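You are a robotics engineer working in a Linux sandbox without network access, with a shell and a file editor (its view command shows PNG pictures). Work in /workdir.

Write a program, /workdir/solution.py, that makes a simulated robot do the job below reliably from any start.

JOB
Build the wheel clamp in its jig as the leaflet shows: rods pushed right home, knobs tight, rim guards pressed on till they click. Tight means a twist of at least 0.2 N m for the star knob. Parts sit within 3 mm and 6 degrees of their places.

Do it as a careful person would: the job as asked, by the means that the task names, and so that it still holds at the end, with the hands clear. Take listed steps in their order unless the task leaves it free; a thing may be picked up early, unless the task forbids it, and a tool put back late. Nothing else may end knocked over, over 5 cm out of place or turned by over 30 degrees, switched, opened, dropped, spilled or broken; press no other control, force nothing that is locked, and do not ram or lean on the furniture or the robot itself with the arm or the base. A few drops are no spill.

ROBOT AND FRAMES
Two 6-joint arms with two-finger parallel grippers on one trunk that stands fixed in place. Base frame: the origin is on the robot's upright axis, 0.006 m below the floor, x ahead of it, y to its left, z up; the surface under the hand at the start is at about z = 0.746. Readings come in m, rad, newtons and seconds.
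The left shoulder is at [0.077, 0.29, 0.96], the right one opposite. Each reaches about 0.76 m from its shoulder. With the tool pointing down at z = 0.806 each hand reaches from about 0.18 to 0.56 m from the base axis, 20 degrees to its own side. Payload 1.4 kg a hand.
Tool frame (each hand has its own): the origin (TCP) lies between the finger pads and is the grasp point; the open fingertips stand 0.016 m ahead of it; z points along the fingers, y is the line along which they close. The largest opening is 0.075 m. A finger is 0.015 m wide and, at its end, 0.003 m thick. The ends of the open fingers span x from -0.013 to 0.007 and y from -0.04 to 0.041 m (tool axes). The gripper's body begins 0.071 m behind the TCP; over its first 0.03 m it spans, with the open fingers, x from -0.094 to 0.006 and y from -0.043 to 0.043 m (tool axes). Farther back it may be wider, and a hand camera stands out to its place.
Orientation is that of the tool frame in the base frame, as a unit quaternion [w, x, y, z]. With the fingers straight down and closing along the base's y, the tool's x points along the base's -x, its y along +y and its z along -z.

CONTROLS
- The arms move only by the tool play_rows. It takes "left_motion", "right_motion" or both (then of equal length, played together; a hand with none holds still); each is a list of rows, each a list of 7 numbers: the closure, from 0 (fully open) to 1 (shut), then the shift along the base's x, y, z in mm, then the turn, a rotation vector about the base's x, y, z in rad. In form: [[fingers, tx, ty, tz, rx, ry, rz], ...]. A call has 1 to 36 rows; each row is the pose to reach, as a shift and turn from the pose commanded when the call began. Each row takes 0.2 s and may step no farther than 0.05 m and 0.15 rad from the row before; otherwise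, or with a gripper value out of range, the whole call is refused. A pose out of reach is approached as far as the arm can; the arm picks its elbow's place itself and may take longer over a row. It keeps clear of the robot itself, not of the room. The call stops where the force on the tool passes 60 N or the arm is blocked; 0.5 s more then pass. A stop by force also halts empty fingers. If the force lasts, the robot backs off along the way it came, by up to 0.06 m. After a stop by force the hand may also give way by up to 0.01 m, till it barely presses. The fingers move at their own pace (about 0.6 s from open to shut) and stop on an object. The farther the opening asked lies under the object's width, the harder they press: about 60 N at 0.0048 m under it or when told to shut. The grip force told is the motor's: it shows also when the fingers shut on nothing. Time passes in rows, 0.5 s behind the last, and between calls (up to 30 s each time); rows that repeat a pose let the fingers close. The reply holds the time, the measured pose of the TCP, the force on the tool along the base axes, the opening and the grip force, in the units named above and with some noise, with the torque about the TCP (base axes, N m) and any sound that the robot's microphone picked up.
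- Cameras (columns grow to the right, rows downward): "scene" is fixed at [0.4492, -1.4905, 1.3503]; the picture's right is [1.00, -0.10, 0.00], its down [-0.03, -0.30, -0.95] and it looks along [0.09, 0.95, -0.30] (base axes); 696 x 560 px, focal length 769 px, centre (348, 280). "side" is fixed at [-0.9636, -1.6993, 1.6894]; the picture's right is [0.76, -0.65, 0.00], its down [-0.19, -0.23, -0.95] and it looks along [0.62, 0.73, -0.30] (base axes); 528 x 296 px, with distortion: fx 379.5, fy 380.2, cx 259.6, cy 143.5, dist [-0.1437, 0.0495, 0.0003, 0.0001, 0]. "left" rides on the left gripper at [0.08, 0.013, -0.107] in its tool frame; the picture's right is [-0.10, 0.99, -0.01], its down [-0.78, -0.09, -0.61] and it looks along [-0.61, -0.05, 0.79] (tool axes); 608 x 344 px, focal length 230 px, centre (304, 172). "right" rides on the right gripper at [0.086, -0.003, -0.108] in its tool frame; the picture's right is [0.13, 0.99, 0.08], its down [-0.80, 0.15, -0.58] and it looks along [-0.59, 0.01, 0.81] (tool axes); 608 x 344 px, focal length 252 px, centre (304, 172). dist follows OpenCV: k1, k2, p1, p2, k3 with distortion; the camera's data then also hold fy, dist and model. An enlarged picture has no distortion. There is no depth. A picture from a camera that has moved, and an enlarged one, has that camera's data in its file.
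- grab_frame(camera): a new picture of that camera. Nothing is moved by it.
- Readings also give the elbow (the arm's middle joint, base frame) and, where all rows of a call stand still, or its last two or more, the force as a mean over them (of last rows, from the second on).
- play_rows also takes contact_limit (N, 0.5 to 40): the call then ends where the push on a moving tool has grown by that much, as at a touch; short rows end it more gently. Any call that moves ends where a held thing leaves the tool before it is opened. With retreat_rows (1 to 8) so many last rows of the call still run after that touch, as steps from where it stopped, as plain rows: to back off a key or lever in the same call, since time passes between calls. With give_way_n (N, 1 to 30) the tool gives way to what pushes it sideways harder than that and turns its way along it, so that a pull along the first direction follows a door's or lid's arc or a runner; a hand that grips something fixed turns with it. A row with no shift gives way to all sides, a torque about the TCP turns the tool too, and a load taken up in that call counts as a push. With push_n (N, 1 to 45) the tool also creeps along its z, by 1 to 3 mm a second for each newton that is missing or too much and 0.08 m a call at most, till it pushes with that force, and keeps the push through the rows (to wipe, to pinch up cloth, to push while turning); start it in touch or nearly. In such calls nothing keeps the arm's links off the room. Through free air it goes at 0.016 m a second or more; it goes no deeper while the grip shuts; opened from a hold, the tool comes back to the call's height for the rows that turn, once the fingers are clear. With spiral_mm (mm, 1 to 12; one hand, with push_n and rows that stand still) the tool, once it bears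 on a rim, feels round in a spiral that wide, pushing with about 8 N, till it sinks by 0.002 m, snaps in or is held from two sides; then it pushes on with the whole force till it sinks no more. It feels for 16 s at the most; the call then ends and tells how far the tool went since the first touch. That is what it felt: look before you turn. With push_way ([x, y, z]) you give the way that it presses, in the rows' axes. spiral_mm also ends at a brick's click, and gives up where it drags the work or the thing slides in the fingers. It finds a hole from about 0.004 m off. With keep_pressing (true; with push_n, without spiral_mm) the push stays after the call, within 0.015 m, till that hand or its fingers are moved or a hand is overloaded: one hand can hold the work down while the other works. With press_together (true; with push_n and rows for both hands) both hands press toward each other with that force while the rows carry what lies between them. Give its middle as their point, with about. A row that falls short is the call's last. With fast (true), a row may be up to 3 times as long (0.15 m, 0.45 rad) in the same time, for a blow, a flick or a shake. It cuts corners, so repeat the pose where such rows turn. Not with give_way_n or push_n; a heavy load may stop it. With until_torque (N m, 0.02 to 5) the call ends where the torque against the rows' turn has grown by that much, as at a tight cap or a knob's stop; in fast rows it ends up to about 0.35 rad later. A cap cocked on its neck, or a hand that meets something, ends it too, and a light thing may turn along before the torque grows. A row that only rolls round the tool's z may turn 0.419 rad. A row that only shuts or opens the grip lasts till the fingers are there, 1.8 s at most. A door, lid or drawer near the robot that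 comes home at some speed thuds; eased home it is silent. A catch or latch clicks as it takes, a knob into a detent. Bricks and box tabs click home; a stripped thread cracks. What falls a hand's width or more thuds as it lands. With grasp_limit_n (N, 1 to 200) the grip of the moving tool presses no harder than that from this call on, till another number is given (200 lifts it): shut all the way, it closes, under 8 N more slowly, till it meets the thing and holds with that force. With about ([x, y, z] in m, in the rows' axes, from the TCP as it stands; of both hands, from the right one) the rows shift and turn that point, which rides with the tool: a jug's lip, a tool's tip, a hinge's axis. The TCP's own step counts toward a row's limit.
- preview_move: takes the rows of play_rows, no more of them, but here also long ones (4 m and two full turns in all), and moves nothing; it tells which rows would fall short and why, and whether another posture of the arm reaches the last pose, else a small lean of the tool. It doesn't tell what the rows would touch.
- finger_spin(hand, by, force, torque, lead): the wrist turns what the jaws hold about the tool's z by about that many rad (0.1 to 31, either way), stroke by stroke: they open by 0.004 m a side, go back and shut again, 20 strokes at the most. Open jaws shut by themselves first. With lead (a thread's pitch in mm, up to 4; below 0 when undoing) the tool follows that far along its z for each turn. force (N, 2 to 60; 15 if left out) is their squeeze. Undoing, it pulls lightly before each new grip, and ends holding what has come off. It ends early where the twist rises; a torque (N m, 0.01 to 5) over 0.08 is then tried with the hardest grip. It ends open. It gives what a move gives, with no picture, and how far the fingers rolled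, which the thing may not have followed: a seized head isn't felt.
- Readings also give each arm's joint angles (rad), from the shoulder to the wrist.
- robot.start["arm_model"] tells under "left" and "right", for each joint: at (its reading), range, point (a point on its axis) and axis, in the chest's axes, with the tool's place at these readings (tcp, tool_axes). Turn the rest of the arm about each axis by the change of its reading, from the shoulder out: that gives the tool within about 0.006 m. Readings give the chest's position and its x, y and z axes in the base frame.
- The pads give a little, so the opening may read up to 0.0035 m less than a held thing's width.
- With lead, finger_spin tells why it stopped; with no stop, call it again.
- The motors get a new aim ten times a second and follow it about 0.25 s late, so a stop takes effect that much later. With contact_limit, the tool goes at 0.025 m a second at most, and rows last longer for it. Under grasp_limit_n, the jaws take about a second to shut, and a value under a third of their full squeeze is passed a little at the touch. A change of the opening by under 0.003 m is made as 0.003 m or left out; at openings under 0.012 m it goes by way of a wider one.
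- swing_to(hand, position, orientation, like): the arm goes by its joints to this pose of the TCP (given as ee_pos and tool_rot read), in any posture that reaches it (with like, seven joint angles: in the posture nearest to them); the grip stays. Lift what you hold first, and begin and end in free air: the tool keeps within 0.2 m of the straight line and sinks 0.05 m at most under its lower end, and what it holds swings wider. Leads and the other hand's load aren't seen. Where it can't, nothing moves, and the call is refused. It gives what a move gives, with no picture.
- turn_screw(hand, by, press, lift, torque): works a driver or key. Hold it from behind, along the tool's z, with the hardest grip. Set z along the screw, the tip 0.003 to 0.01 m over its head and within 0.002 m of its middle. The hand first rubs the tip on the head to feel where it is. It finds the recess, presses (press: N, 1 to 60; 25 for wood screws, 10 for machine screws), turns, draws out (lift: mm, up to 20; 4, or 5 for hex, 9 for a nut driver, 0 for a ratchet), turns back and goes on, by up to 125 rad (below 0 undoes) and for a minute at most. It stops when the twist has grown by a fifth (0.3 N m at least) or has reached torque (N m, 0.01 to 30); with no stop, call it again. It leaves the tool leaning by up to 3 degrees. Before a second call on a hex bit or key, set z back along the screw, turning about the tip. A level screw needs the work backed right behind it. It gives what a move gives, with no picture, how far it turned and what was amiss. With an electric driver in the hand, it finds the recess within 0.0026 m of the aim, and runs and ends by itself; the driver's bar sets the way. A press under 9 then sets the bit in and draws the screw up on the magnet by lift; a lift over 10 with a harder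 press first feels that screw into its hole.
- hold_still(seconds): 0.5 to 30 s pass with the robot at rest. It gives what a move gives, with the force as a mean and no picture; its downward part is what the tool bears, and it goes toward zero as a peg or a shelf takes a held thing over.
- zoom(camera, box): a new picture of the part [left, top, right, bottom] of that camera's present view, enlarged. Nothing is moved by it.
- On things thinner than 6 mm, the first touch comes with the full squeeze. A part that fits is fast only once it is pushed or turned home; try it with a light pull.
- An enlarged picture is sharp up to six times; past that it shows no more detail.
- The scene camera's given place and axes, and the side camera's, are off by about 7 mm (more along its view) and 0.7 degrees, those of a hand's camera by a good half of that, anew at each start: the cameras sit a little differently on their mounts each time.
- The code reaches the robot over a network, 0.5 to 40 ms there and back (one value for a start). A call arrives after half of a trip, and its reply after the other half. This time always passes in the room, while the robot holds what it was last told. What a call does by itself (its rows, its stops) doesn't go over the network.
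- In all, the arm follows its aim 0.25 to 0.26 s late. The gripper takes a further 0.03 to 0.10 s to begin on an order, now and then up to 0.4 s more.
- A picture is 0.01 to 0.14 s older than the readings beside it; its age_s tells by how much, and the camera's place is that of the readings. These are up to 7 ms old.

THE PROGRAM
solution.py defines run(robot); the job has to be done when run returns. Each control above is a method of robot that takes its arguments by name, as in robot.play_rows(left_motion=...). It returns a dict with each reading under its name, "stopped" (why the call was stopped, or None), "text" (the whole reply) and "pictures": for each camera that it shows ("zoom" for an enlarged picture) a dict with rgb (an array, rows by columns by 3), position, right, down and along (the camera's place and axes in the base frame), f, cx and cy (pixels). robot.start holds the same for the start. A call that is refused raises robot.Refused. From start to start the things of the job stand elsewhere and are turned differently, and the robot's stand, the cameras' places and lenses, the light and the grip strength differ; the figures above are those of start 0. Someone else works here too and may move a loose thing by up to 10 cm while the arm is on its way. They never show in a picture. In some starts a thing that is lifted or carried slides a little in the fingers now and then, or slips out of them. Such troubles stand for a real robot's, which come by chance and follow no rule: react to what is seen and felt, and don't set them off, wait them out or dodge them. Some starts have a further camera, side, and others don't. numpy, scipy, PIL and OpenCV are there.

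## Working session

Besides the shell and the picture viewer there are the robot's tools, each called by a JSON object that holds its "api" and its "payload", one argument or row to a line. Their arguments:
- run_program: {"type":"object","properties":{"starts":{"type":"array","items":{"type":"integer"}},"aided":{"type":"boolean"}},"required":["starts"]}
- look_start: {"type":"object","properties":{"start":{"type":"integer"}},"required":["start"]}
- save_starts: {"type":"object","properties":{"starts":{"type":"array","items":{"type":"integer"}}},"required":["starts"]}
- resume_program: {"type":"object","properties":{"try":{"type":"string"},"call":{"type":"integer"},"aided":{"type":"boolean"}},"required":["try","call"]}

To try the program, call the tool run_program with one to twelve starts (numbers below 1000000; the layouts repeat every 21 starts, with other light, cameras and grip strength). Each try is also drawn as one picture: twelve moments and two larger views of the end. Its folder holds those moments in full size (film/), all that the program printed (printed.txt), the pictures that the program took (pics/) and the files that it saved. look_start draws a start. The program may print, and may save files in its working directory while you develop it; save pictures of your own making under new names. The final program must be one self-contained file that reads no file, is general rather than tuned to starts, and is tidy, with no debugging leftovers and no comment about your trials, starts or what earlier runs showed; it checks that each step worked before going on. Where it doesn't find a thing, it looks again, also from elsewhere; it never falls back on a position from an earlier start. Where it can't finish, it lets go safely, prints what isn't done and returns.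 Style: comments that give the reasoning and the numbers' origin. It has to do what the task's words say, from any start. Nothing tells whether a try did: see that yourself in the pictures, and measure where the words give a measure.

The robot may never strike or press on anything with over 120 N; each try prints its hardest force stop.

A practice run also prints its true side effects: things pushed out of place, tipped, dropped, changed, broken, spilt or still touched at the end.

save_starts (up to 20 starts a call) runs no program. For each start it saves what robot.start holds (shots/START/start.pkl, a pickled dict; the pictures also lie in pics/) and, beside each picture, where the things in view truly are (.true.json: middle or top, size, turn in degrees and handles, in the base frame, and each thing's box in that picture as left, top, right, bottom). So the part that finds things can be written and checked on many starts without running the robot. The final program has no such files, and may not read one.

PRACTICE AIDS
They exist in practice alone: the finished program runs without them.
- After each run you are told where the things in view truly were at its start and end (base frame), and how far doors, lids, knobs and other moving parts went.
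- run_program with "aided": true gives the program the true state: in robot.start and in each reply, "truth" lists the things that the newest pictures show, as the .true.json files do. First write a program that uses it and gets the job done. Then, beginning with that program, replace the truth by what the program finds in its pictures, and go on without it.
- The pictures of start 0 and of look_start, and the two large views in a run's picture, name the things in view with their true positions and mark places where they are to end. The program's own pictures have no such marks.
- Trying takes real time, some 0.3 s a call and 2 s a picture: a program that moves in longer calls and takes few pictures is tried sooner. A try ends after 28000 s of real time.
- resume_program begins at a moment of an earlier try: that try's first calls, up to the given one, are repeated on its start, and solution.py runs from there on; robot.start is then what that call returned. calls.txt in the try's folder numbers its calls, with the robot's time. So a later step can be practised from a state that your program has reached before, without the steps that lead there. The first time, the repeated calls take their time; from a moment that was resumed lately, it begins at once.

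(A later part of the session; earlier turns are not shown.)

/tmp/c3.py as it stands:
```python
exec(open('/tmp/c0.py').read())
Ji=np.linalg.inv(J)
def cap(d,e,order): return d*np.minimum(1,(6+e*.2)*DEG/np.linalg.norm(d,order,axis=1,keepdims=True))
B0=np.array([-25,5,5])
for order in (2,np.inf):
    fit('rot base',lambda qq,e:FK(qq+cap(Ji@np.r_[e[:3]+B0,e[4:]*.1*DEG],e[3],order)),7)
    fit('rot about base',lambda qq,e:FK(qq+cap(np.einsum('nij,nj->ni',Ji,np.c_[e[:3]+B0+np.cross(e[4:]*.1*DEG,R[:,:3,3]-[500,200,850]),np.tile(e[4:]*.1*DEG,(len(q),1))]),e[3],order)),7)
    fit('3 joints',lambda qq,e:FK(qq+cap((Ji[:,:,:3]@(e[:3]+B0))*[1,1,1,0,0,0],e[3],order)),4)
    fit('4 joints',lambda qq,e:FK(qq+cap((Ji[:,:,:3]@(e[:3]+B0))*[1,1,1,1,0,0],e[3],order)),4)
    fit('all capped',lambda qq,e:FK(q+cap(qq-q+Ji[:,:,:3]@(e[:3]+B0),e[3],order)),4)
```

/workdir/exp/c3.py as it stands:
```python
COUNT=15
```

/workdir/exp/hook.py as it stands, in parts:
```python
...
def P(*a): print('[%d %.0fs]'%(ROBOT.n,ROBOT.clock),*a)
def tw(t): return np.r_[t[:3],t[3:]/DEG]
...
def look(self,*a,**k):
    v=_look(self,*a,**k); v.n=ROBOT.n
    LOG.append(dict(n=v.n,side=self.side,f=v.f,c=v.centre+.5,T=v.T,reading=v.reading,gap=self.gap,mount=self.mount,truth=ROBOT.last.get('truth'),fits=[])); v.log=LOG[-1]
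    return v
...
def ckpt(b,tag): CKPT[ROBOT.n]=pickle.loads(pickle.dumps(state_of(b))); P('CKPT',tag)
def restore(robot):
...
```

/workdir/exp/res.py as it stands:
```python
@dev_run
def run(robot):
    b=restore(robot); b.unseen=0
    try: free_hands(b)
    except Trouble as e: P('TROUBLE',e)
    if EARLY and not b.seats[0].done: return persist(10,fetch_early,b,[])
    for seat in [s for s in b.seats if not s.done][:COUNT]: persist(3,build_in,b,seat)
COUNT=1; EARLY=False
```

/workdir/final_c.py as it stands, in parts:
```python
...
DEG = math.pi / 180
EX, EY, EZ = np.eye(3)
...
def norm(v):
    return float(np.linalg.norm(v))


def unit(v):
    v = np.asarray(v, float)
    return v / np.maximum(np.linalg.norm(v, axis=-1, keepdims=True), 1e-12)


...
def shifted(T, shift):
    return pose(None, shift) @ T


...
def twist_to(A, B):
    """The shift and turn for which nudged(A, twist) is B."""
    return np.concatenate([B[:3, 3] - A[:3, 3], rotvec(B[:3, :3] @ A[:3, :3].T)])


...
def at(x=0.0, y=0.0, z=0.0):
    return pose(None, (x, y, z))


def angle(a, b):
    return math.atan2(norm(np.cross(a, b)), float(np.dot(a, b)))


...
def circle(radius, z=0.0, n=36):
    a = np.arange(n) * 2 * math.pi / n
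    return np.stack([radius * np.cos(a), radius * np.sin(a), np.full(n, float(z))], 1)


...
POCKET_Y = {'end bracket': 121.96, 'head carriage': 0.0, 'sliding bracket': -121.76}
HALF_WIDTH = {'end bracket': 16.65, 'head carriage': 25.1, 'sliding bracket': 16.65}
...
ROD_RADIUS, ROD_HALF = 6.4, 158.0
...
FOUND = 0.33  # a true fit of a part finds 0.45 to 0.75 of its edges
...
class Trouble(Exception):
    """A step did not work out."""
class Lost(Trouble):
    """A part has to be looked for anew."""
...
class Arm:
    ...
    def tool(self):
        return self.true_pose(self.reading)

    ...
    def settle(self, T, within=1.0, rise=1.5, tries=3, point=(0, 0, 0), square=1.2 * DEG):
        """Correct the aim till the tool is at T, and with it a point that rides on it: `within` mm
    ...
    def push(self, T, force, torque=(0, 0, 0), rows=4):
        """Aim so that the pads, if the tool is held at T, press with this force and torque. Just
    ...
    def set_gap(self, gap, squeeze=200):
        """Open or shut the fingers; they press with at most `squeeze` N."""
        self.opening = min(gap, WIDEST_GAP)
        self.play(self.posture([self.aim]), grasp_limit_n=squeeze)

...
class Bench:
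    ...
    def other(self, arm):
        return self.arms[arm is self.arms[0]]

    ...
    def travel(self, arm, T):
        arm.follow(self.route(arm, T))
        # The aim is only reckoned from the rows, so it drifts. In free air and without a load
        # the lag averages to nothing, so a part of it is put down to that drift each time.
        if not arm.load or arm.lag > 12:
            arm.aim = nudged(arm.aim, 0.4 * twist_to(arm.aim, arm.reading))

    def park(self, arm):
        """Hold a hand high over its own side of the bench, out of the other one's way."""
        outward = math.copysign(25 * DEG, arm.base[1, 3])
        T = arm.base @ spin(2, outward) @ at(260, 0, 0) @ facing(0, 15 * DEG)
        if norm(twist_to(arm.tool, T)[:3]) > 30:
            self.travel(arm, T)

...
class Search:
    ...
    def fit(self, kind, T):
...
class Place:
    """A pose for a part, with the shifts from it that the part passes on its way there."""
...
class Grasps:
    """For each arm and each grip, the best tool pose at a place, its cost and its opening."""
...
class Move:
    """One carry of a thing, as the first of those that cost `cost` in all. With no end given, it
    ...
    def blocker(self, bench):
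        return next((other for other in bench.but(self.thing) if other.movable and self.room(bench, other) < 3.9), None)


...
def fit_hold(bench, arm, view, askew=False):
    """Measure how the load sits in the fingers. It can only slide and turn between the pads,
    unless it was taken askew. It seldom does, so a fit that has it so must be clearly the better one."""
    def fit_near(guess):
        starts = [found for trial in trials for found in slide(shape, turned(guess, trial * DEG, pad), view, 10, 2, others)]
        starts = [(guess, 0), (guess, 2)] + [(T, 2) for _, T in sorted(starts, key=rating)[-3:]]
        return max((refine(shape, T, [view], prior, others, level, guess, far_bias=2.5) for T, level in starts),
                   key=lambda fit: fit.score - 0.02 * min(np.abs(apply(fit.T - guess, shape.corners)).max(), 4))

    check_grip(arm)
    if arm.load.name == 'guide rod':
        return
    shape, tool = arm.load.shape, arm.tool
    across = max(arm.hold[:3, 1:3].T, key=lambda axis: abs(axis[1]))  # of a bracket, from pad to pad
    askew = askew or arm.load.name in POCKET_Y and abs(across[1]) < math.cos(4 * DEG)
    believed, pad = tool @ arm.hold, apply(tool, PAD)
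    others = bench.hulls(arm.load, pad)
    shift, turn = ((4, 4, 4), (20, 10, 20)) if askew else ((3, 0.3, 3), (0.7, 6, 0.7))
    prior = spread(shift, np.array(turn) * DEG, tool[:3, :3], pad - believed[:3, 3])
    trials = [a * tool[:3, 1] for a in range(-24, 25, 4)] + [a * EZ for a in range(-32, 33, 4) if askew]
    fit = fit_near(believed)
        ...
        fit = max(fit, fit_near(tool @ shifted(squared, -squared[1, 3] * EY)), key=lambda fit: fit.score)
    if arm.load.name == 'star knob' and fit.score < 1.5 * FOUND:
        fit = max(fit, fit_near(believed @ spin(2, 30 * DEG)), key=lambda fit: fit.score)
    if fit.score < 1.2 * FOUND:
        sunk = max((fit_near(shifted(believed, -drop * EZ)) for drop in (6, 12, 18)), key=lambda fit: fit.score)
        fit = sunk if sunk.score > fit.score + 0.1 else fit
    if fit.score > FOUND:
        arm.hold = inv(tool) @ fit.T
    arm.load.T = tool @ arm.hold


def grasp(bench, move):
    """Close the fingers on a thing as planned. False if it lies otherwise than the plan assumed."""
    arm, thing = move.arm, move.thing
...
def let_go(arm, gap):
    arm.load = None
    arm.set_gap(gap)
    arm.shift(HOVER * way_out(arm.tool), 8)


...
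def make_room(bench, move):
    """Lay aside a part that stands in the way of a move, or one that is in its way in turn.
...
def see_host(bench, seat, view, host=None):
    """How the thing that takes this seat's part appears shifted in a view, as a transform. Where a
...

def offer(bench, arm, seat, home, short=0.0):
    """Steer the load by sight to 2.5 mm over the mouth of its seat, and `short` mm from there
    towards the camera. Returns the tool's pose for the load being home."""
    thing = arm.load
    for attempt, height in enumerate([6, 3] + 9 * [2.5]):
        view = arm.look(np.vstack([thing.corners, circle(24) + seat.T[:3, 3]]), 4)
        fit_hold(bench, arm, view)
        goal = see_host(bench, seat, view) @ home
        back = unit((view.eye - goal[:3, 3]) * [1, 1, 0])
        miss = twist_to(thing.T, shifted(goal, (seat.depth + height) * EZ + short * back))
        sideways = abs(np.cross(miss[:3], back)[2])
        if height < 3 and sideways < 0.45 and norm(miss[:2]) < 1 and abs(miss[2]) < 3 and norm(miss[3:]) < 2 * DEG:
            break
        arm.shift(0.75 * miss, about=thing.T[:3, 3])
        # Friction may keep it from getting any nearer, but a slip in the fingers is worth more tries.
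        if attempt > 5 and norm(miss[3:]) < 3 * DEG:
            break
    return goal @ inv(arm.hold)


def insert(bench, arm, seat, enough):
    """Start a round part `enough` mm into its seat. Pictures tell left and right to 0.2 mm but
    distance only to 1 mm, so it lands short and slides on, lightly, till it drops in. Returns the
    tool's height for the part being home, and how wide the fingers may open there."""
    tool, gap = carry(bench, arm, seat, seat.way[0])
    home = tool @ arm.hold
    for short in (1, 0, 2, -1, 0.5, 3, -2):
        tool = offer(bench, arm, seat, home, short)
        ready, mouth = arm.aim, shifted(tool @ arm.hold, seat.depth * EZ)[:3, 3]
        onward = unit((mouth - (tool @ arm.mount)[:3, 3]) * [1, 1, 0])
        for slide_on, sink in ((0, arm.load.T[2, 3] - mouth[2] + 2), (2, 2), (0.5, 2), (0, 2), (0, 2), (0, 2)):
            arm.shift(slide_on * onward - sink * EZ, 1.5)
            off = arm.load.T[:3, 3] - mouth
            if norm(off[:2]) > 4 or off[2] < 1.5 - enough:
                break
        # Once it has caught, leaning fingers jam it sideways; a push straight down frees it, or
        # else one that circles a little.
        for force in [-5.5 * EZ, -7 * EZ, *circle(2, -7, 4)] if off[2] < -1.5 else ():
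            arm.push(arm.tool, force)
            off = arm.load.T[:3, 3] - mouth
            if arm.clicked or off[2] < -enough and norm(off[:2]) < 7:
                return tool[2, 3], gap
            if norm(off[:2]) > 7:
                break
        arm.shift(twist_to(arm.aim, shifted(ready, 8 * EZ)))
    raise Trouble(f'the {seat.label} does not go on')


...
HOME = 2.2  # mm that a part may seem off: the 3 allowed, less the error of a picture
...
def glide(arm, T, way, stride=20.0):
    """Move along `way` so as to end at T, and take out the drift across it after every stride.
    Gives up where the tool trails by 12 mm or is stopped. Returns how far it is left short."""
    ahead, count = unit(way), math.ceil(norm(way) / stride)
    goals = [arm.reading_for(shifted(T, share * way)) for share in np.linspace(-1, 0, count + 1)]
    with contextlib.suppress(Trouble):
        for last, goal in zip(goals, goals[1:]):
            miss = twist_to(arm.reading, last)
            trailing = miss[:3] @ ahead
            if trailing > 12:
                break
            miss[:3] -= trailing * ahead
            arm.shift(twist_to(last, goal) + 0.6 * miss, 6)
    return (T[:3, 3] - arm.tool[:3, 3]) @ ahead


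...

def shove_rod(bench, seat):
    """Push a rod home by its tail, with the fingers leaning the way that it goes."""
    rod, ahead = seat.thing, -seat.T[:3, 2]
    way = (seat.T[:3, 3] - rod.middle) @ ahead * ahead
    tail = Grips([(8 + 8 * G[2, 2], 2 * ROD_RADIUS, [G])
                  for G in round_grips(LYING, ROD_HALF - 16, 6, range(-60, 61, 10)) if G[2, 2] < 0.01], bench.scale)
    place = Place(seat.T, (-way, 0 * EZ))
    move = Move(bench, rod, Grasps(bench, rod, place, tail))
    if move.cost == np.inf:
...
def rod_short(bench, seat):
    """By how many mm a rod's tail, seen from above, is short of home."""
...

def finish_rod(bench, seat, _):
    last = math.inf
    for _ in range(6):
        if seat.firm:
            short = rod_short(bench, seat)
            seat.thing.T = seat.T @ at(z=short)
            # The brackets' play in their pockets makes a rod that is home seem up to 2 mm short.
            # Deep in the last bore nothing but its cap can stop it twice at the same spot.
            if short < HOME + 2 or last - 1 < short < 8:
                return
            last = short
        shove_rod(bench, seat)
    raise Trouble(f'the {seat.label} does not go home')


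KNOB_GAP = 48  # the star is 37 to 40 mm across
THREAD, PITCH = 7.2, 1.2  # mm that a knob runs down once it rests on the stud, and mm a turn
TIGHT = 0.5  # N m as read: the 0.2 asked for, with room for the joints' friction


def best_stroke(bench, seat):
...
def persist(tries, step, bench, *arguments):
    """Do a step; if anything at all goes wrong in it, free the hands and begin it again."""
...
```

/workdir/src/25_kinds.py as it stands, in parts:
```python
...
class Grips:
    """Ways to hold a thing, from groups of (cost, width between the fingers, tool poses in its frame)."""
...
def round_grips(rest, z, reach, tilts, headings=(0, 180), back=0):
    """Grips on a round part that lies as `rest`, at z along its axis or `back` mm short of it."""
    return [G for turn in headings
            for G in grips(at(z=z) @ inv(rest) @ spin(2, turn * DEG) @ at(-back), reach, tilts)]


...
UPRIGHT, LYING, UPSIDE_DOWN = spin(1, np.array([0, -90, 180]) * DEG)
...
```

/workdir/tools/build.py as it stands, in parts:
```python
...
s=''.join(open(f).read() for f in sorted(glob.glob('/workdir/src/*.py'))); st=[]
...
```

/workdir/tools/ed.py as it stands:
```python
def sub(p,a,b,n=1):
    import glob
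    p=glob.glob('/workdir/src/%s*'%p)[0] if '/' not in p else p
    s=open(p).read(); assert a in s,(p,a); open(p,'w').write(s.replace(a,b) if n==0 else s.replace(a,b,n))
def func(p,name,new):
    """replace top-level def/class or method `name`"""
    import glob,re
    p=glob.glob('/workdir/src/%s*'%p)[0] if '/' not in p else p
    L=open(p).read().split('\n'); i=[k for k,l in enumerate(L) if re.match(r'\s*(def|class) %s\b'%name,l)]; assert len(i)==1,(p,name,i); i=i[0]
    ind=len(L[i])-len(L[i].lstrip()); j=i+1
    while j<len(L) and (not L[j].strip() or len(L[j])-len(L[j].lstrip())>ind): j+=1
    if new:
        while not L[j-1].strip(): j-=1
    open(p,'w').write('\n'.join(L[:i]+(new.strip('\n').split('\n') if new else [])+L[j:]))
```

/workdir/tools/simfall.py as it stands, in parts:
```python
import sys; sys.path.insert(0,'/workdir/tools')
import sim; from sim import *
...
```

```bash
cd /workdir && cat > /tmp/e1.py <<'EOF'
import sys; sys.path.insert(0,'/workdir/tools')
from ed import *
sub('85_','''    unless it was taken askew. It seldom does, so a fit that has it so must be clearly the better one."""''',
'''    unless it was taken askew. It seldom does, so a fit that has it so must be clearly the better one.
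    True if the load was seen."""''')
sub('85_','''    if arm.load.name == 'guide rod':
        return
''','''    if arm.load.name == 'guide rod':
        return False
''')
sub('85_','''    arm.load.T = tool @ arm.hold


def grasp''','''    arm.load.T = tool @ arm.hold
    return fit.score > FOUND


def grasp''')
sub('85_','''def offer(bench''','''def see_load_and_seat(bench, arm, seat):
    """Measure the load and its seat in one picture. Returns how the seat appears shifted, as a
    transform, and whether the load was seen."""
    view = arm.look(np.vstack([arm.load.corners, circle(24) + seat.T[:3, 3]]), 4)
    seen = fit_hold(bench, arm, view)
    return see_host(bench, seat, view), seen


def is_started(bench, arm, seat):
    """Whether the load is seen in the mouth of its seat. The hand sinks just as well if the load
    turns in the fingers, or slides down beside the seat, which would put it 8 mm or more off."""
    shift, seen = see_load_and_seat(bench, arm, seat)
    off = (arm.load.T - shift @ seat.T)[:3, 3] - seat.depth * EZ
    P('STARTED', arm.load.name, seen, off, '%.1f' % (angle(arm.load.T[:3, 2], EZ) / DEG))  #D
    return seen and norm(off[:2]) < 4.5 and off[2] < -2 and angle(arm.load.T[:3, 2], EZ) < 15 * DEG


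def offer(bench''')
sub('85_','''        view = arm.look(np.vstack([thing.corners, circle(24) + seat.T[:3, 3]]), 4)
        fit_hold(bench, arm, view)
        goal = see_host(bench, seat, view) @ home
        back = unit((view.eye - goal[:3, 3]) * [1, 1, 0])
''','''        goal = see_load_and_seat(bench, arm, seat)[0] @ home
        back = unit((arm.tool @ arm.mount - goal)[:3, 3] * [1, 1, 0])
''')
sub('85_','''            if arm.clicked or off[2] < -enough and norm(off[:2]) < 7:
                return tool[2, 3], gap
            if norm(off[:2]) > 7:
                break
''','''            if arm.clicked or off[2] < -enough and norm(off[:2]) < 7 and is_started(bench, arm, seat):
                return tool[2, 3], gap
            if norm((arm.load.T[:3, 3] - mouth)[:2]) > 7:
                break
''')
func('90_','shove_rod','''
def shove_rod(bench, seat, back=0.0):
    """Push a rod home by its tail, with the fingers leaning the way that it goes, or else draw it
    to `back` mm short of home."""
    rod, ahead, goal = seat.thing, -seat.T[:3, 2], seat.T @ at(z=back)
    way = (goal[:3, 3] - rod.middle) @ ahead * ahead
    tail = Grips([(8 + 8 * G[2, 2], 2 * ROD_RADIUS, [G])
                  for G in round_grips(LYING, ROD_HALF - 16, 6, range(-60, 61, 10)) if G[2, 2] < 0.01], bench.scale)
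    place = Place(goal, (0 * EZ, -way) if back else (-way, 0 * EZ))
    move = Move(bench, rod, Grasps(bench, rod, place, tail))
    if move.cost == np.inf:
        raise Trouble(f'the {seat.label} cannot be taken by its tail')
    arm, move.place, move.pick, move.put = move.arm, place, shifted(move.pick, -way), move.pick
    P('shove', arm.side, '%.1f' % move.cost, move.put[:3, 2], move.put[:3, 0], move.blocker(bench))  #D
    if make_room(bench, move):
        return
    bench.park(bench.other(arm))
    arm.opening = move.gap
    bench.travel(arm, shifted(move.pick, 25 * EZ))
    arm.settle(move.pick, 0.8, 0.8, 4)
    arm.set_gap(0)
    if arm.gap < ROD_RADIUS:
        raise Lost(rod, 'is not in its bores')
    if BIAS: move.put = shifted(move.put, BIAS.pop() * EZ)  #D
    short = glide(arm, move.put, way)
    if back:
        seat.firm = False
    elif short > 15:
        # Its tip has met a bore's edge; stirring the tail helps it in.
        P('STIR %.1f' % short)  #D
        for stir in circle(3, 0, 4) @ seat.T[:3, :3].T:
            arm.push(shifted(move.put, -short * ahead), 8 * ahead + stir)
        arm.push(arm.tool, 3 * ahead)
    else:
        arm.push(move.put, 18 * ahead, rows=8)
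        P('push', tw(twist_to(arm.tool, move.put)), arm.force)  #D
        arm.push(move.put, 3 * ahead)
        seat.firm = True
    rod.T = shifted(goal, min((arm.tool - move.put)[:3, 3] @ ahead, back) * ahead)
    let_go(arm, move.gap)
''')
func('90_','finish_rod','''
def finish_rod(bench, seat, _):
    last = math.inf
    ckpt(bench, 'shove')  #D
    for _ in range(7):
        if seat.firm:
            short = rod_short(bench, seat)
            seat.thing.T = seat.T @ at(z=short)
            # The brackets' play in their pockets makes a rod that is home seem up to 2 mm short.
            # Deep in the last bore nothing but its cap can stop it twice at the same spot.
            if abs(short) < HOME + 2 or 0 < last - 1 < short < 8:
                return
            last = short
            if short < 0:
                # Past home, its tip has ridden up over the last bracket and has to come off that.
                shove_rod(bench, seat, 2 * HALF_WIDTH['end bracket'] + 25)
                continue
        shove_rod(bench, seat)
    raise Trouble(f'the {seat.label} does not go home')
''')
EOF
python3 /tmp/e1.py; echo "BIAS=[]" >> exp/hook.py; grep -n "HALF_WIDTH =\|POCKET_Y =\|ROD_HALF\b.*=\|BORE_Z\b.*=\|POCKET_FLOOR.*=" src/20_*.py; tools/lg 074 85 345 460 "CKPT|shove|glide|push|short" | head -50; python3 - <<'EOF'
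import pickle
print(sorted(pickle.load(open('/workdir/runs/052_start56/ckpt.pkl','rb'))))
EOF
cat tools/build.py; grep -n "CKPT" runs/052_start56/printed.txt | head -12
```

```text
9:POCKET_Y = {'end bracket': 121.96, 'head carriage': 0.0, 'sliding bracket': -121.76}
10:HALF_WIDTH = {'end bracket': 16.65, 'head carriage': 25.1, 'sliding bracket': 16.65}
11:PLATE_TOP, POCKET_FLOOR, POCKET_TOP = 7.72, 31.74, 37.98
13:BRACKET_TOP, BORE_X, BORE_Z, EAR_HOLE_X, STUD_TOP = 29.0, 37.3, 15.2, 73.1, 42.5
15:ROD_RADIUS, ROD_HALF = 6.4, 158.0
[363] @ 1.97 -0.03 -7.65 pushed [-5.3 2. 0.5]
[136, 166, 197, 229, 316, 348, 438, 535, 749, 981, 1018, 1054, 1089, 1120, 1176, 1212, 1249, 1324]
#!/usr/bin/env python3
# build.py [dev file ...] [RUN:START:CALL ...]: concatenates src/*.py (+ dev hooks, + state blob) into solution.py
import sys,glob,pickle,zlib,base64
s=''.join(open(f).read() for f in sorted(glob.glob('/workdir/src/*.py'))); st=[]
if len(sys.argv)==1: s=''.join(l for l in s.splitlines(True) if not l.rstrip().endswith('#D'))
for f in sys.argv[1:]:
    if f.endswith('.py'): s+='\n\n'+open(f).read(); continue
    r,k,n=f.split(':'); c=pickle.load(open(glob.glob(f'/workdir/runs/*{r}_start{k}/ckpt.pkl')[0],'rb'))[int(n)]
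    c['key']=[x/1000 for a in c['arms'][::-1] for x in a['aim'][:3,3]]; st.append(c)
if st: s+='\nBLOB=%r\n'%base64.b64encode(zlib.compress(pickle.dumps(st))).decode()
open('/workdir/solution.py','w').write(s); compile(s,'solution.py','exec'); print(s.count('\n'),'lines')
16:[136 258s] CKPT stock
17:[136 258s] CKPT early
41:[166 293s] CKPT end bracket
71:[197 326s] CKPT head carriage
104:[229 362s] CKPT sliding bracket
152:[316 509s] CKPT far guide rod
176:[348 564s] CKPT trouble
184:[438 710s] CKPT trouble
232:[535 874s] CKPT near guide rod
272:[749 1247s] CKPT star knob of the head carriage
355:[981 1620s] CKPT star knob of the sliding bracket
387:[1018 1666s] CKPT far claw of the end bracket
```

```bash
cd /workdir && ls runs/075_start106; head -c 1500 runs/075_start106/printed.txt; head -5 runs/075_start106/calls.txt | cut -c1-300; wc -l runs/075_start106/calls.txt; ls runs/075_start106/pics | tail -5
```

```text
calls.txt
film
film.png
pics
printed.txt
solution.py
Trying again: the head carriage is gone from its place
Trying again: the guide rod is not in its bores
Trying again: the guide rod is not in its bores
Trying again: the guide rod is not in its bores
Trying again: the guide rod is not in its bores
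Trying again: the guide rod is not in its bores
Trying again: the guide rod is not in its bores
Trying again: the guide rod is not in its bores
Stopped: the guide rod is not in its bores. Not done: near guide rod, star knob of the head carriage, star knob of the sliding bracket, far claw of the end bracket, far claw of the sliding bracket, near claw of the end bracket, near claw of the sliding bracket, rim guard on the far claw of the end bracket, rim guard on the far claw of the sliding bracket, rim guard on the near claw of the end bracket, rim guard on the near claw of the sliding bracket.
1 2.9 s play_rows
2 2.9 s zoom
3 8.1 s play_rows
4 8.1 s grab_frame
5 8.3 s zoom
2052 runs/075_start106/calls.txt
961_zoom.png
971_zoom.json
971_zoom.png
973_zoom.json
973_zoom.png
```

```bash
cd /workdir && python3 - <<'EOF'
import sys; sys.path.insert(0,'/workdir/tools')
from ed import *
sub('90_','''    tail = Grips([(8 + 8 * G[2, 2], 2 * ROD_RADIUS, [G])
                  for G in round_grips(LYING, ROD_HALF - 16, 6, range(-60, 61, 10)) if G[2, 2] < 0.01], bench.scale)
''','''    poses = round_grips(LYING, ROD_HALF - (8 if back else 16), 6, range(-60, 61, 10))
    tail = Grips([(8 + 8 * G[2, 2], 2 * ROD_RADIUS, [G]) for G in poses if G[2, 2] < 0.01], bench.scale)
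''')
EOF
echo "COUNT=2; BIAS[:]=[-6]" > exp/c3.py; python3 tools/build.py exp/hook.py exp/res.py exp/c3.py 052:56:229
```

```text
3250 lines
```

{"api": "resume_program", "payload": {
  "try": "052_start56",
  "call": 229,
  "aided": true
}}

```text
start 56: the program ran to its end; ended at 946 s after 341 calls; force stops 0; side effects: none; picture: runs/076_start56/film.png
truly, at the start (base frame, m): end bracket middle [0.527, 0.324, 0.751], turned -23.0 degrees; head carriage middle [0.314, 0.227, 0.758], turned -77.0 degrees; sliding bracket middle [0.412, 0.396, 0.758], turned 24.0 degrees; guide rod middle [0.238, 0.002, 0.743], turned 1.0 degrees; guide rod middle [0.352, -0.012, 0.743], turned 178.0 degrees; clamp claw middle [0.597, -0.341, 0.767], turned 52.0 degrees; clamp claw middle [0.637, -0.288, 0.767], turned 19.0 degrees; clamp claw middle [0.437, -0.212, 0.767], turned 59.0 degrees; clamp claw middle [0.517, -0.313, 0.767], turned -64.0 degrees; star knob middle [0.3, -0.438, 0.758], turned -140.0 degrees; star knob middle [0.448, -0.386, 0.751], turned 170.0 degrees; rim guard middle [0.284, -0.155, 0.745], turned -131.0 degrees; rim guard middle [0.245, -0.258, 0.745], turned 7.0 degrees; rim guard middle [0.367, -0.194, 0.745], turned -106.0 degrees; rim guard middle [0.4, -0.555, 0.745], turned -117.0 degrees
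truly, at the end (base frame, m): end bracket middle [0.455, 0.239, 0.751], turned 93.0 degrees; head carriage middle [0.462, 0.012, 0.79], turned -88.0 degrees; sliding bracket middle [0.466, -0.11, 0.79], turned 92.0 degrees; guide rod middle [0.238, 0.002, 0.743], turned 1.0 degrees; guide rod middle [0.5, 0.004, 0.782], turned -178.0 degrees; clamp claw middle [0.637, -0.288, 0.767], turned 19.0 degrees; clamp claw middle [0.437, -0.212, 0.767], turned 59.0 degrees; clamp claw middle [0.313, -0.206, 0.767], turned -63.0 degrees; star knob middle [0.3, -0.438, 0.758], turned -140.0 degrees; star knob middle [0.448, -0.386, 0.751], turned 170.0 degrees; rim guard middle [0.284, -0.155, 0.745], turned -131.0 degrees; rim guard middle [0.245, -0.258, 0.745], turned 7.0 degrees; rim guard middle [0.367, -0.194, 0.745], turned -106.0 degrees; rim guard middle [0.4, -0.555, 0.745], turned -117.0 degrees; leaflet middle [0.704, -0.006, 0.869], turned -107.0 degrees
```

```bash
cd /workdir && tools/lg 076 56 0 400 "CKPT|shove|glide|push|short|TROUBLE|STIR" | head -70; python3 tools/build.py >/dev/null
```

```text
[57] glide [0.6 -0.64 0.41 -0.32 0.17 0.03] [-1.7 -0.3 -2.6]
[58] glide [-0.49 -0.39 -0.37 -0.31 0.21 0.03] [-0.9 0.1 -4.2]
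[59] glide [-0.9 1.87 -1.45 0.52 0.1 -0.13] [-4.2 -0.8 -3. ]
[60] glide [-0.1 1.51 -1.23 0.28 0.21 0.03] [1.2 0.5 -3.3]
[61] glide [-0.4 0.86 0.1 -0.19 0.08 0.19] [-0.4 0.2 -3.5]
[62] glide [-0.21 0.1 -0.27 -0.27 0.2 0.03] [-4.3 -1.4 -2.7]
[63] glide [0.19 -0.26 0.07 -0.1 0.08 0.03] [-3.8 -0.6 -2.3]
[64] glide [-0.12 -0.02 -0.29 -0.09 0.12 -0.13] [-3.6 -1.5 -2.4]
[65] glide [-0.72 -0.09 -0.35 0. -0.25 -0.3 ] [-3.2 -1.1 -1.6]
[66] glide [-0.13 -0.56 0.3 0.01 -0.37 0.02] [-3.9 -0.7 -2.1]
[67] glide [0.86 0.27 1.25 -0.07 -0.1 0.51] [2.6 0.8 -3.3]
[68] glide [0.05 0.89 0.1 0.26 -0.06 0.19] [-4. -0.5 -3.8]
[69] glide [-0.06 1.21 -0.04 0.26 0.14 0.03] [-4.8 -2.2 -2.5]
[70] glide [0.34 1.03 -0.28 0.26 0.01 0.19] [-4. -2.3 -3. ]
[71] glide [-0.47 2.24 -0.42 0.1 0.05 -0.22] [-3.4 -2.9 -4.1]
[72] short 2.4
[75] CKPT shove
[75] shove right 2.2 [-0.02 0.64 -0.77] [-0.03 0.77 0.64] None
[80] glide [-0.54 0.48 -5.81 0.15 0.12 -0.18] [-4.3 0.6 -0.3]
[81] glide [0.95 1.66 -3.35 -0.35 0.06 0.09] [2.7 -5.7 0.6]
[82] glide [1.12 2.04 -1.99 -0.56 0.15 0.25] [2.3 -5.6 2. ]
[83] glide [-0.23 2.92 -1.61 -0.08 0.05 -0.45] [-4.1 -4.7 3.9]
[84] glide [-0.19 3.61 -1.63 0.03 0.05 -0.06] [1.4 -8.4 5. ]
[85] glide [-0.16 3.7 -1.45 -0.34 0.05 -0.11] [1.4 -8.4 5.2]
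[86] glide [0.25 3.69 -2.15 -0.41 -0.01 0. ] [1.7 -11.6 9. ]
[87] glide [0.36 9.68 -1.96 -0.09 0.18 -0.06] [0. -18.3 12.4]
[89] push [2.87 -12.75 -4.77 -2.41 -0.03 -1.03] [-2.1 0.8 -3.5]
[94] rod short 0.0 seen -5.7 score 0.57 1
[94] shove right 2.2 [-0.02 0.64 -0.77] [0.03 -0.77 -0.64] None
[100] glide [-0.44 0.05 0.53 0.09 -0.12 0.03] [-3.4 0. -0.3]
[101] glide [-1.02 -1.82 -0.56 -0.65 -0.18 -0.03] [-4.2 0.3 -0.2]
[102] glide [-0.61 -3.9 -0.04 -0.75 0.27 -0.24] [0.4 1.8 0.9]
[103] glide [-0.19 -3.99 -0.71 -0.4 0.33 -0.08] [2.8 -0.5 0.6]
[106] shove right 2.2 [-0.02 0.64 -0.77] [0.03 -0.77 -0.64] None
[110] glide [0.26 -0.41 0.57 -0.07 0.14 -0.08] [2.6 -0.7 2.5]
[111] glide [0.57 2.4 0.85 0.31 -0.17 0.02] [-4.2 -0.5 0. ]
[112] glide [0.37 3.4 0.44 0.23 -0.37 0.07] [3. -2.4 2.5]
[114] push [1.08 -19.5 -5.84 -5.01 -0.25 -1.25] [0. -7.3 -5.4]
[119] rod short 0.0 seen -14.2 score 0.55 1
[119] shove right 2.2 [-0.02 0.64 -0.77] [0.03 -0.77 -0.64] None
[125] glide [-0.47 0.17 0.28 -0.02 0.06 -0.14] [-3.1 -0.5 -0.5]
[126] glide [-0.37 -3.33 -0.22 -0.36 0.13 -0.07] [3.4 1.9 -0.7]
[127] glide [-0.27 -3.24 0.08 -0.3 0.01 -0.16] [-3.2 1.4 -0.5]
[128] glide [0.43 -2.36 -1. 0.08 0.1 0.09] [-3.2 0.5 -0.3]
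[131] shove right 2.2 [-0.02 0.64 -0.77] [0.03 -0.77 -0.64] None
[135] glide [-0.37 -0.11 -0.04 0.03 0.03 -0.04] [0.4 -0.2 -0.4]
[136] glide [0.21 2.9 0.45 0.02 0.05 0.1 ] [2. -1.8 3.2]
[137] glide [0.29 3.3 0.14 0.14 0.21 0.12] [-1.7 -2.3 2.4]
[139] push [1.39 -20.02 -5.11 -5.43 0.15 -1.17] [-0.5 -8.9 -3.4]
[144] rod short 0.0 seen -14.2 score 0.56 1
[144] shove right 2.2 [-0.02 0.64 -0.77] [0.03 -0.77 -0.64] None
[150] glide [-0.48 -0.29 1.98 0.16 0.34 0.05] [1.1 0.9 0.5]
[151] glide [-0.07 -0.8 1.98 -0. 0.23 0.14] [0.2 1.1 -1.1]
[152] glide [-0.57 -0.52 -0.32 0.13 0.3 -0.22] [-0.7 0.4 -1.7]
[153] glide [-0.37 -1.95 -0.6 -0.21 -0.15 -0.17] [2.9 1.2 -1.5]
[156] shove right 2.2 [-0.02 0.64 -0.77] [0.03 -0.77 -0.64] None
[161] glide [-0.16 0.2 0.66 -0.08 0.02 0.21] [-1.6 0.5 0.2]
[162] glide [0.32 3.14 0.85 0.13 0.1 0.2 ] [2.8 -2.7 3.6]
[163] glide [0.4 3.57 0.54 0.4 -0.04 0.11] [2.9 -2.8 2.1]
[165] push [1.29 -19.6 -5.04 -5.1 0.18 -1.25] [1. -10.2 -3.7]
[168] TROUBLE the far guide rod does not go home
[170] CKPT shove
[172] rod short 0.0 seen -14.2 score 0.56 1
[172] shove right 2.2 [-0.02 0.64 -0.77] [0.03 -0.77 -0.64] None
[176] glide [-0.47 0.36 0.38 -0.02 0.1 0.22] [0.8 -0.8 0.6]
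[177] glide [-0.17 -2.34 0.28 -0.54 0.25 0.07] [1.6 1.7 0.5]
[178] glide [-0.57 -2.15 0.08 -0.41 0.26 -0.15] [-3.1 1. 0. ]
[179] glide [-0.17 -2.96 0.3 -0.32 0.11 -0.16] [1.1 1.8 1.2]
[182] shove right 2.2 [-0.02 0.64 -0.77] [-0.03 0.77 0.64] None
[187] glide [0.27 -0.28 -0.04 0.17 -0.04 -0.32] [-0.7 -0.4 0. ]
```

View /workdir/runs/076_start56/film.png

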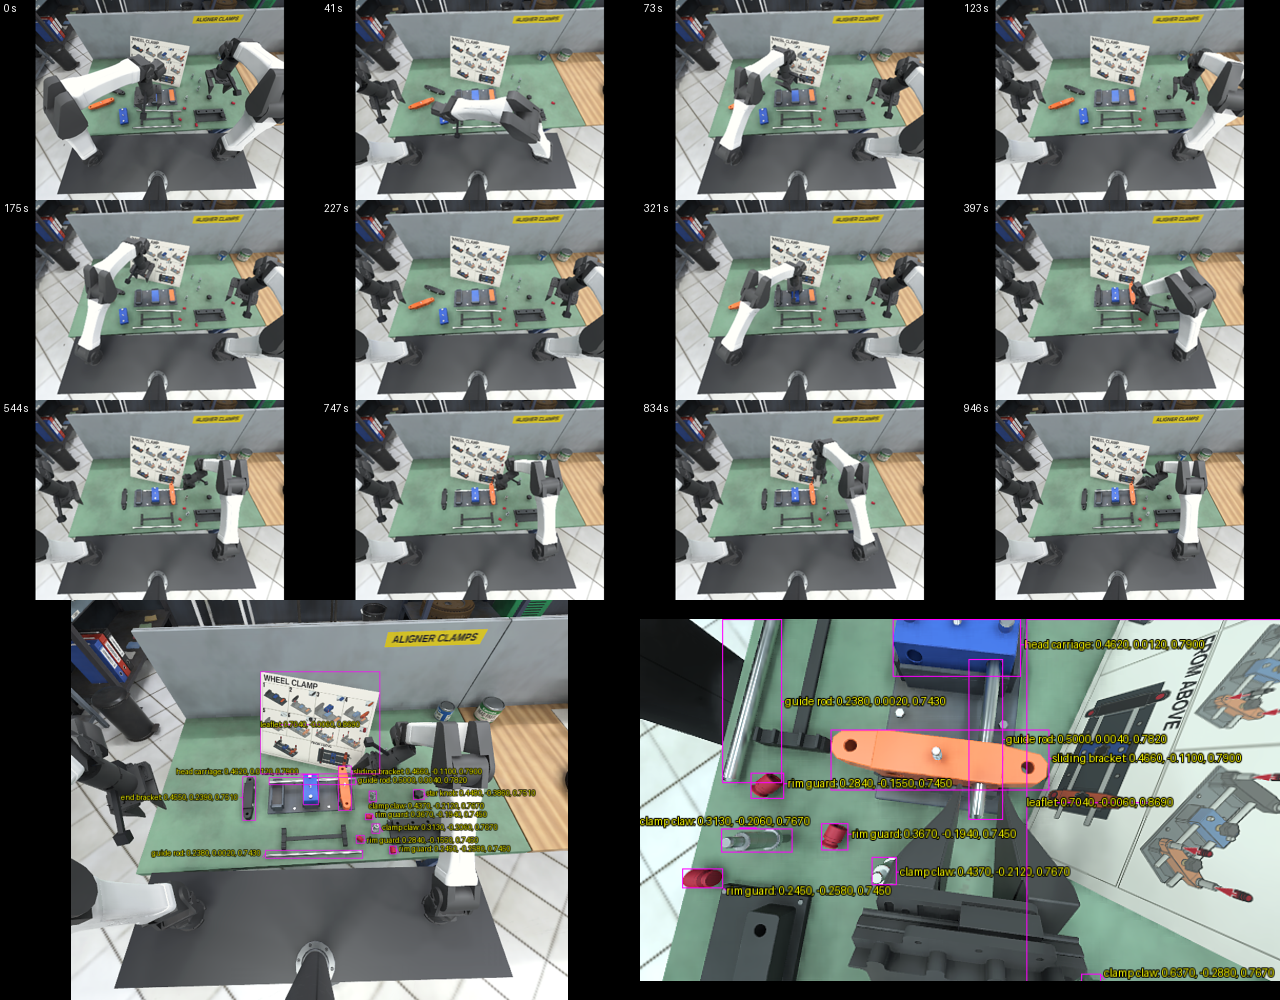

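```bash
cd /workdir && python3 - <<'EOF'
import sys; sys.path.insert(0,'/workdir/tools')
from ed import *
sub('90_','''                # Past home, its tip has ridden up over the last bracket and has to come off that.
                shove_rod(bench, seat, 2 * HALF_WIDTH['end bracket'] + 25)
                continue
''','''                # Past home, its tip has ridden over the last bracket or pushed that out of the jig.
                shove_rod(bench, seat, 2 * HALF_WIDTH['end bracket'] + 25)
                for bracket in bench.seats[:len(POCKET_Y)]:
                    persist(4, build_in, bench, bracket)
                continue
''')
EOF
head -3 runs/076_start56/calls.txt; tail -1 runs/076_start56/calls.txt; sed -n '/^def jig_shape/,/^def /p' src/20_*.py
cat > exp/shove.py <<'EOF'
@dev_run
def run(robot):
    b=restore(robot); b.unseen=0
    seat=[s for s in b.seats if not s.done][0]
    shove_rod(b,seat)
    if seat.firm: rod_short(b,seat)
EOF
echo "BIAS[:]=[3]" > exp/c3.py; python3 tools/build.py exp/hook.py exp/shove.py exp/c3.py 076:56:75
```

```text
1 2.3 s play_rows
2 6.2 s play_rows
3 6.3 s zoom
570 946.5 s play_rows
def jig_shape():
    shape = Shape()
    # The plate's edges are rounded, so it only hides things and is not fitted.
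    shape.hulls.append(Hull([rectangle(66, 157.6, z) for z in (0, PLATE_TOP - 0.3)]))
    for name, y in POCKET_Y.items():
        half, centre = HALF_WIDTH[name] + 0.52, y * EY
        shape.hulls.append(Hull([rectangle(52.94, half, z) + centre for z in (0, POCKET_FLOOR)]))
        shape.mark(rectangle(46.58, half - 0.35, POCKET_FLOOR + 0.43) + centre, EZ)
        walls = ((54.2, half - 0.13, PLATE_TOP), (half, 52.94, POCKET_FLOOR)) * 2
        for k, (inner, length, foot) in enumerate(walls):
            section = ((inner, foot), (inner + 6.26, PLATE_TOP), (inner + 6.26, POCKET_TOP),
                       (inner + 1.98, POCKET_TOP), (inner, POCKET_TOP - 2.77))
            shape.loft([apply(at(y=y) @ spin(2, k * 90 * DEG), [(x, end, z) for x, z in section])
                        for end in (length, -length)])
    for x, y in itertools.product((-55.87, 55.87), (-63.81, 61.05)):
        shape.lathe([(5.43, PLATE_TOP), (5.43, 10.47), (5.08, 10.82)], at(x, y), n=6)
    return shape


def holder_shape():
3250 lines
```

{"api": "resume_program", "payload": {
  "try": "076_start56",
  "call": 304
}}

```text
start 56: the program ran to its end; ended at 521 s after 20 calls; force stops 0; side effects: none; picture: runs/077_start56/film.png
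truly, at the start (base frame, m): end bracket middle [0.527, 0.324, 0.751], turned -23.0 degrees; head carriage middle [0.314, 0.227, 0.758], turned -77.0 degrees; sliding bracket middle [0.412, 0.396, 0.758], turned 24.0 degrees; guide rod middle [0.238, 0.002, 0.743], turned 1.0 degrees; guide rod middle [0.352, -0.012, 0.743], turned 178.0 degrees; clamp claw middle [0.597, -0.341, 0.767], turned 52.0 degrees; clamp claw middle [0.637, -0.288, 0.767], turned 19.0 degrees; clamp claw middle [0.437, -0.212, 0.767], turned 59.0 degrees; clamp claw middle [0.517, -0.313, 0.767], turned -64.0 degrees; star knob middle [0.3, -0.438, 0.758], turned -140.0 degrees; star knob middle [0.448, -0.386, 0.751], turned 170.0 degrees; rim guard middle [0.284, -0.155, 0.745], turned -131.0 degrees; rim guard middle [0.245, -0.258, 0.745], turned 7.0 degrees; rim guard middle [0.367, -0.194, 0.745], turned -106.0 degrees; rim guard middle [0.4, -0.555, 0.745], turned -117.0 degrees
truly, at the end (base frame, m): end bracket middle [0.458, 0.135, 0.783], turned -88.0 degrees; head carriage middle [0.462, 0.012, 0.79], turned -88.0 degrees; sliding bracket middle [0.466, -0.11, 0.79], turned 92.0 degrees; guide rod middle [0.238, 0.002, 0.743], turned 1.0 degrees; guide rod middle [0.5, -0.007, 0.783], turned -178.0 degrees; clamp claw middle [0.597, -0.341, 0.767], turned 52.0 degrees; clamp claw middle [0.637, -0.288, 0.767], turned 19.0 degrees; clamp claw middle [0.437, -0.212, 0.767], turned 59.0 degrees; clamp claw middle [0.313, -0.206, 0.767], turned -63.0 degrees; star knob middle [0.3, -0.438, 0.758], turned -140.0 degrees; star knob middle [0.448, -0.386, 0.751], turned 170.0 degrees; rim guard middle [0.284, -0.155, 0.745], turned -131.0 degrees; rim guard middle [0.245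, -0.258, 0.745], turned 7.0 degrees; rim guard middle [0.367, -0.194, 0.745], turned -106.0 degrees; rim guard middle [0.4, -0.555, 0.745], turned -117.0 degrees; leaflet middle [0.704, -0.006, 0.869], turned -107.0 degrees
```

```bash
cd /workdir && tools/lg 077 56 0 400 "CKPT|shove|glide|push|short|TROUBLE|STIR" | head -30; echo "BIAS[:]=[-2.5]" > exp/c3.py; python3 tools/build.py exp/hook.py exp/shove.py exp/c3.py 076:56:75
```

```text
[0] shove right 2.2 [-0.02 0.64 -0.77] [-0.03 0.77 0.64] None
[6] glide [-0.74 0.29 4. 0.3 0.12 -0.18] [-4.3 2.1 0.9]
[7] glide [0.35 2.86 2.86 0.37 0.49 -0.09] [3. -4.8 -0.8]
[8] glide [0.82 3.33 2.63 0.13 -0.12 0.06] [4. -3.7 1. ]
[9] glide [-0.43 2.32 1.6 0.25 -0.34 -0.33] [-4.1 0.3 -0.5]
[10] glide [0.41 2.1 1.68 0.14 -0.2 -0.07] [2.8 -3.2 -0.7]
[11] glide [0.94 1.69 1.17 0.18 -0.16 -0.01] [-1.2 0.2 -0.9]
[12] glide [0.35 2.18 0.56 0.29 -0.18 0.02] [3.1 -1.6 -1.7]
[13] glide [0.25 2.97 1.26 0.03 -0. -0.04] [3.9 -3. -1.6]
[15] push [3.17 -4.37 -0.19 -0.85 -0.26 -0.35] [0. -14.9 -1.2]
[20] rod short 0.0 seen 0.9 score 0.58 1
3250 lines
```

{"api": "resume_program", "payload": {
  "try": "076_start56",
  "call": 304
}}

```text
start 56: the program ran to its end; ended at 522 s after 19 calls; force stops 0; side effects: none; picture: runs/078_start56/film.png
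truly, at the start (base frame, m): end bracket middle [0.527, 0.324, 0.751], turned -23.0 degrees; head carriage middle [0.314, 0.227, 0.758], turned -77.0 degrees; sliding bracket middle [0.412, 0.396, 0.758], turned 24.0 degrees; guide rod middle [0.238, 0.002, 0.743], turned 1.0 degrees; guide rod middle [0.352, -0.012, 0.743], turned 178.0 degrees; clamp claw middle [0.597, -0.341, 0.767], turned 52.0 degrees; clamp claw middle [0.637, -0.288, 0.767], turned 19.0 degrees; clamp claw middle [0.437, -0.212, 0.767], turned 59.0 degrees; clamp claw middle [0.517, -0.313, 0.767], turned -64.0 degrees; star knob middle [0.3, -0.438, 0.758], turned -140.0 degrees; star knob middle [0.448, -0.386, 0.751], turned 170.0 degrees; rim guard middle [0.284, -0.155, 0.745], turned -131.0 degrees; rim guard middle [0.245, -0.258, 0.745], turned 7.0 degrees; rim guard middle [0.367, -0.194, 0.745], turned -106.0 degrees; rim guard middle [0.4, -0.555, 0.745], turned -117.0 degrees
truly, at the end (base frame, m): end bracket middle [0.458, 0.135, 0.783], turned -88.0 degrees; head carriage middle [0.463, 0.012, 0.79], turned -88.0 degrees; sliding bracket middle [0.467, -0.109, 0.79], turned 92.0 degrees; guide rod middle [0.238, 0.002, 0.743], turned 1.0 degrees; guide rod middle [0.501, -0.007, 0.783], turned -178.0 degrees; clamp claw middle [0.597, -0.341, 0.767], turned 52.0 degrees; clamp claw middle [0.637, -0.288, 0.767], turned 19.0 degrees; clamp claw middle [0.437, -0.212, 0.767], turned 59.0 degrees; clamp claw middle [0.313, -0.206, 0.767], turned -63.0 degrees; star knob middle [0.3, -0.438, 0.758], turned -140.0 degrees; star knob middle [0.448, -0.386, 0.751], turned 170.0 degrees; rim guard middle [0.284, -0.155, 0.745], turned -131.0 degrees; rim guard middle [0.245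, -0.258, 0.745], turned 7.0 degrees; rim guard middle [0.367, -0.194, 0.745], turned -106.0 degrees; rim guard middle [0.4, -0.555, 0.745], turned -117.0 degrees; leaflet middle [0.704, -0.006, 0.869], turned -107.0 degrees
```

```bash
cd /workdir && tools/lg 078 56 0 400 "CKPT|shove|glide|push|short|TROUBLE|STIR" | head -30
```

```text
[0] shove right 2.2 [-0.02 0.64 -0.77] [-0.03 0.77 0.64] None
[5] glide [-1.04 -0.12 -2.11 0.3 -0.19 -0.29] [-5.2 1.7 1.2]
[6] glide [0.65 1.76 -0.45 -0.24 -0.04 0.14] [2.5 -5.7 1.6]
[7] glide [0.82 1.84 -0.38 -0.3 -0.11 0.24] [3.2 -5.9 1.5]
[8] glide [0.27 2.02 -1.21 -0.44 0.08 -0.09] [2.5 -4.6 1.9]
[9] glide [-0.09 1.61 -1.43 -0.3 -0.07 -0.19] [2.1 -4.9 2.4]
[10] glide [0.14 0.9 -1.64 -0.44 0.15 -0.15] [2.7 -4.8 4. ]
[11] glide [0.15 0.49 -2.25 -0.59 0.32 0.04] [2.4 -5. 4.8]
[12] glide [0.06 -0.62 -2.55 -0.74 0.03 0.06] [2.2 -4.1 5.2]
[14] push [1.58 -4.23 -4.05 -1.47 -0.12 -0.56] [-2.8 -15.3 3. ]
[19] rod short 0.0 seen 1.9 score 0.54 1
```

```bash
cd /workdir && python3 - <<'EOF'
import sys; sys.path.insert(0,'/workdir/tools')
from ed import *
sub('90_','''            miss[:3] -= trailing * ahead
''','''            miss[:3] -= trailing * ahead
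            # Some 7 N down on a rod's tail would lever the carriage out of its pocket.
            miss[2] = max(miss[2], min(arm.force[2] - 3.5, 0))
''')
sub('90_','''    short = glide(arm, move.put, way)
''','''    # A tail held too low lifts the tip by four times as much; held too high, it barely lowers it.
    short = glide(arm, shifted(move.put, 1.5 * EZ), way)
''')
EOF
echo "COUNT=4" > exp/c3.py; python3 tools/build.py exp/hook.py exp/res.py exp/c3.py 076:56:170
```

```text
3255 lines
```

{"api": "resume_program", "payload": {
  "try": "076_start56",
  "call": 399
}}

```text
start 56: the program ran to its end; ended at 1910 s after 763 calls; force stops 0; side effects: none; picture: runs/079_start56/film.png
truly, at the start (base frame, m): end bracket middle [0.527, 0.324, 0.751], turned -23.0 degrees; head carriage middle [0.314, 0.227, 0.758], turned -77.0 degrees; sliding bracket middle [0.412, 0.396, 0.758], turned 24.0 degrees; guide rod middle [0.238, 0.002, 0.743], turned 1.0 degrees; guide rod middle [0.352, -0.012, 0.743], turned 178.0 degrees; clamp claw middle [0.597, -0.341, 0.767], turned 52.0 degrees; clamp claw middle [0.637, -0.288, 0.767], turned 19.0 degrees; clamp claw middle [0.437, -0.212, 0.767], turned 59.0 degrees; clamp claw middle [0.517, -0.313, 0.767], turned -64.0 degrees; star knob middle [0.3, -0.438, 0.758], turned -140.0 degrees; star knob middle [0.448, -0.386, 0.751], turned 170.0 degrees; rim guard middle [0.284, -0.155, 0.745], turned -131.0 degrees; rim guard middle [0.245, -0.258, 0.745], turned 7.0 degrees; rim guard middle [0.367, -0.194, 0.745], turned -106.0 degrees; rim guard middle [0.4, -0.555, 0.745], turned -117.0 degrees
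truly, at the end (base frame, m): end bracket middle [0.458, 0.135, 0.783], turned -88.0 degrees; head carriage middle [0.462, 0.012, 0.79], turned -88.0 degrees; sliding bracket middle [0.466, -0.11, 0.79], turned 92.0 degrees; guide rod middle [0.426, -0.01, 0.782], turned 2.0 degrees; guide rod middle [0.5, -0.007, 0.782], turned -178.0 degrees; clamp claw middle [0.597, -0.341, 0.767], turned 52.0 degrees; clamp claw middle [0.637, -0.288, 0.767], turned 19.0 degrees; clamp claw middle [0.333, 0.173, 0.767], turned 83.0 degrees; clamp claw middle [0.313, -0.206, 0.767], turned -63.0 degrees; star knob middle [0.466, -0.11, 0.813], turned 83.0 degrees; star knob middle [0.462, 0.012, 0.813], turned 179.0 degrees; rim guard middle [0.284, -0.155, 0.745], turned -131.0 degrees; rim guard middle [0.245, -0.258, 0.745], turned 7.0 degrees; rim guard middle [0.421, -0.275, 0.745], turned -54.0 degrees; rim guard middle [0.4, -0.555, 0.745], turned -117.0 degrees; leaflet middle [0.704, -0.006, 0.869], turned -107.0 degrees
```

```bash
cd /workdir && tools/lg 079 56 0 4000 "CKPT|shove|\] push|short|TROUBLE|STIR|STARTED|seated|MISSED|rror" | head -60
```

```text
[0] CKPT shove
[2] rod short 0.0 seen -14.2 score 0.57 1
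[2] shove right 2.2 [-0.02 0.64 -0.77] [0.03 -0.77 -0.64] None
[15] seated 0.13 [0.07 -0.28 -7.99 10.86 3.53 -2.82] None
[17] seated 0.26 [1.5 -0.93 -4. 6.34 3.45 0.43] None
[19] seated 0.38 [-2.6 1.69 -12.84 -1.88 6.74 0.73] None
[21] seated 0.13 [0.11 -0.23 -8.03 10.7 3.46 -2.41] None
[23] seated 0.29 [1.13 -1.21 -3.78 5.43 3.48 0.26] None
[25] seated 0.39 [-2.23 1.58 -13.54 -1.93 6.55 0.84] None
[27] seated 0.13 [0.09 -0.51 -8.07 10.48 3.22 -2.28] None
[29] seated 0.25 [-0.67 -0.05 -3.91 6.36 2.23 0.95] None
[31] seated 0.39 [-2.25 1.53 -13.35 -2. 6.55 0.85] None
[33] seated 0.14 [0.15 -0.13 -8.34 11.04 3.47 -2.42] None
[35] seated 0.26 [0.37 -0.85 -3.63 5.92 2.96 0.48] None
[37] seated 0.39 [-2.31 1.57 -13.45 -1.99 6.32 0.84] None
[37] TROUBLE the end bracket sits wrongly
[139] seated 0.64 [0.18 0.69 1.15 0.29 1.34 -0.12] None
[139] CKPT end bracket
[141] seated 0.52 [-0.63 -0.02 0.61 -0.59 0.11 -0.07] None
[141] CKPT head carriage
[143] seated 0.51 [0.04 -1. 0. -0.92 -0.15 0.13] None
[143] CKPT sliding bracket
[143] shove right 2.2 [-0.02 0.64 -0.77] [0.03 -0.77 -0.64] None
[153] push [1.37 -4.63 -1.64 -1.15 0.23 -0.51] [3.1 -17.6 1.8]
[158] rod short 0.3 seen 1.1 score 0.58 1
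[158] CKPT far guide rod
[292] short 0.1
[295] CKPT shove
[295] shove right 2.2 [-0.02 0.64 -0.77] [-0.03 0.77 0.64] None
[311] push [1.49 -3.72 -1.65 -0.86 -0.15 -0.52] [0.8 -13.5 -0.3]
[316] rod short 0.0 seen 1.0 score 0.64 1
[316] CKPT near guide rod
[344] STARTED star knob True [-0.22 -0.16 -4.55] 0.7
[533] seated 0.57 [0.36 -0.36 -0.1 -0.41 -0.83 -2.74] None
[533] CKPT star knob of the head carriage
[572] MISSED
[589] STARTED star knob True [1. 0. -5.25] 0.7
[763] seated 0.57 [0.42 -0.02 -0.14 -0.29 -0.04 21.38] None
[763] CKPT star knob of the sliding bracket
```

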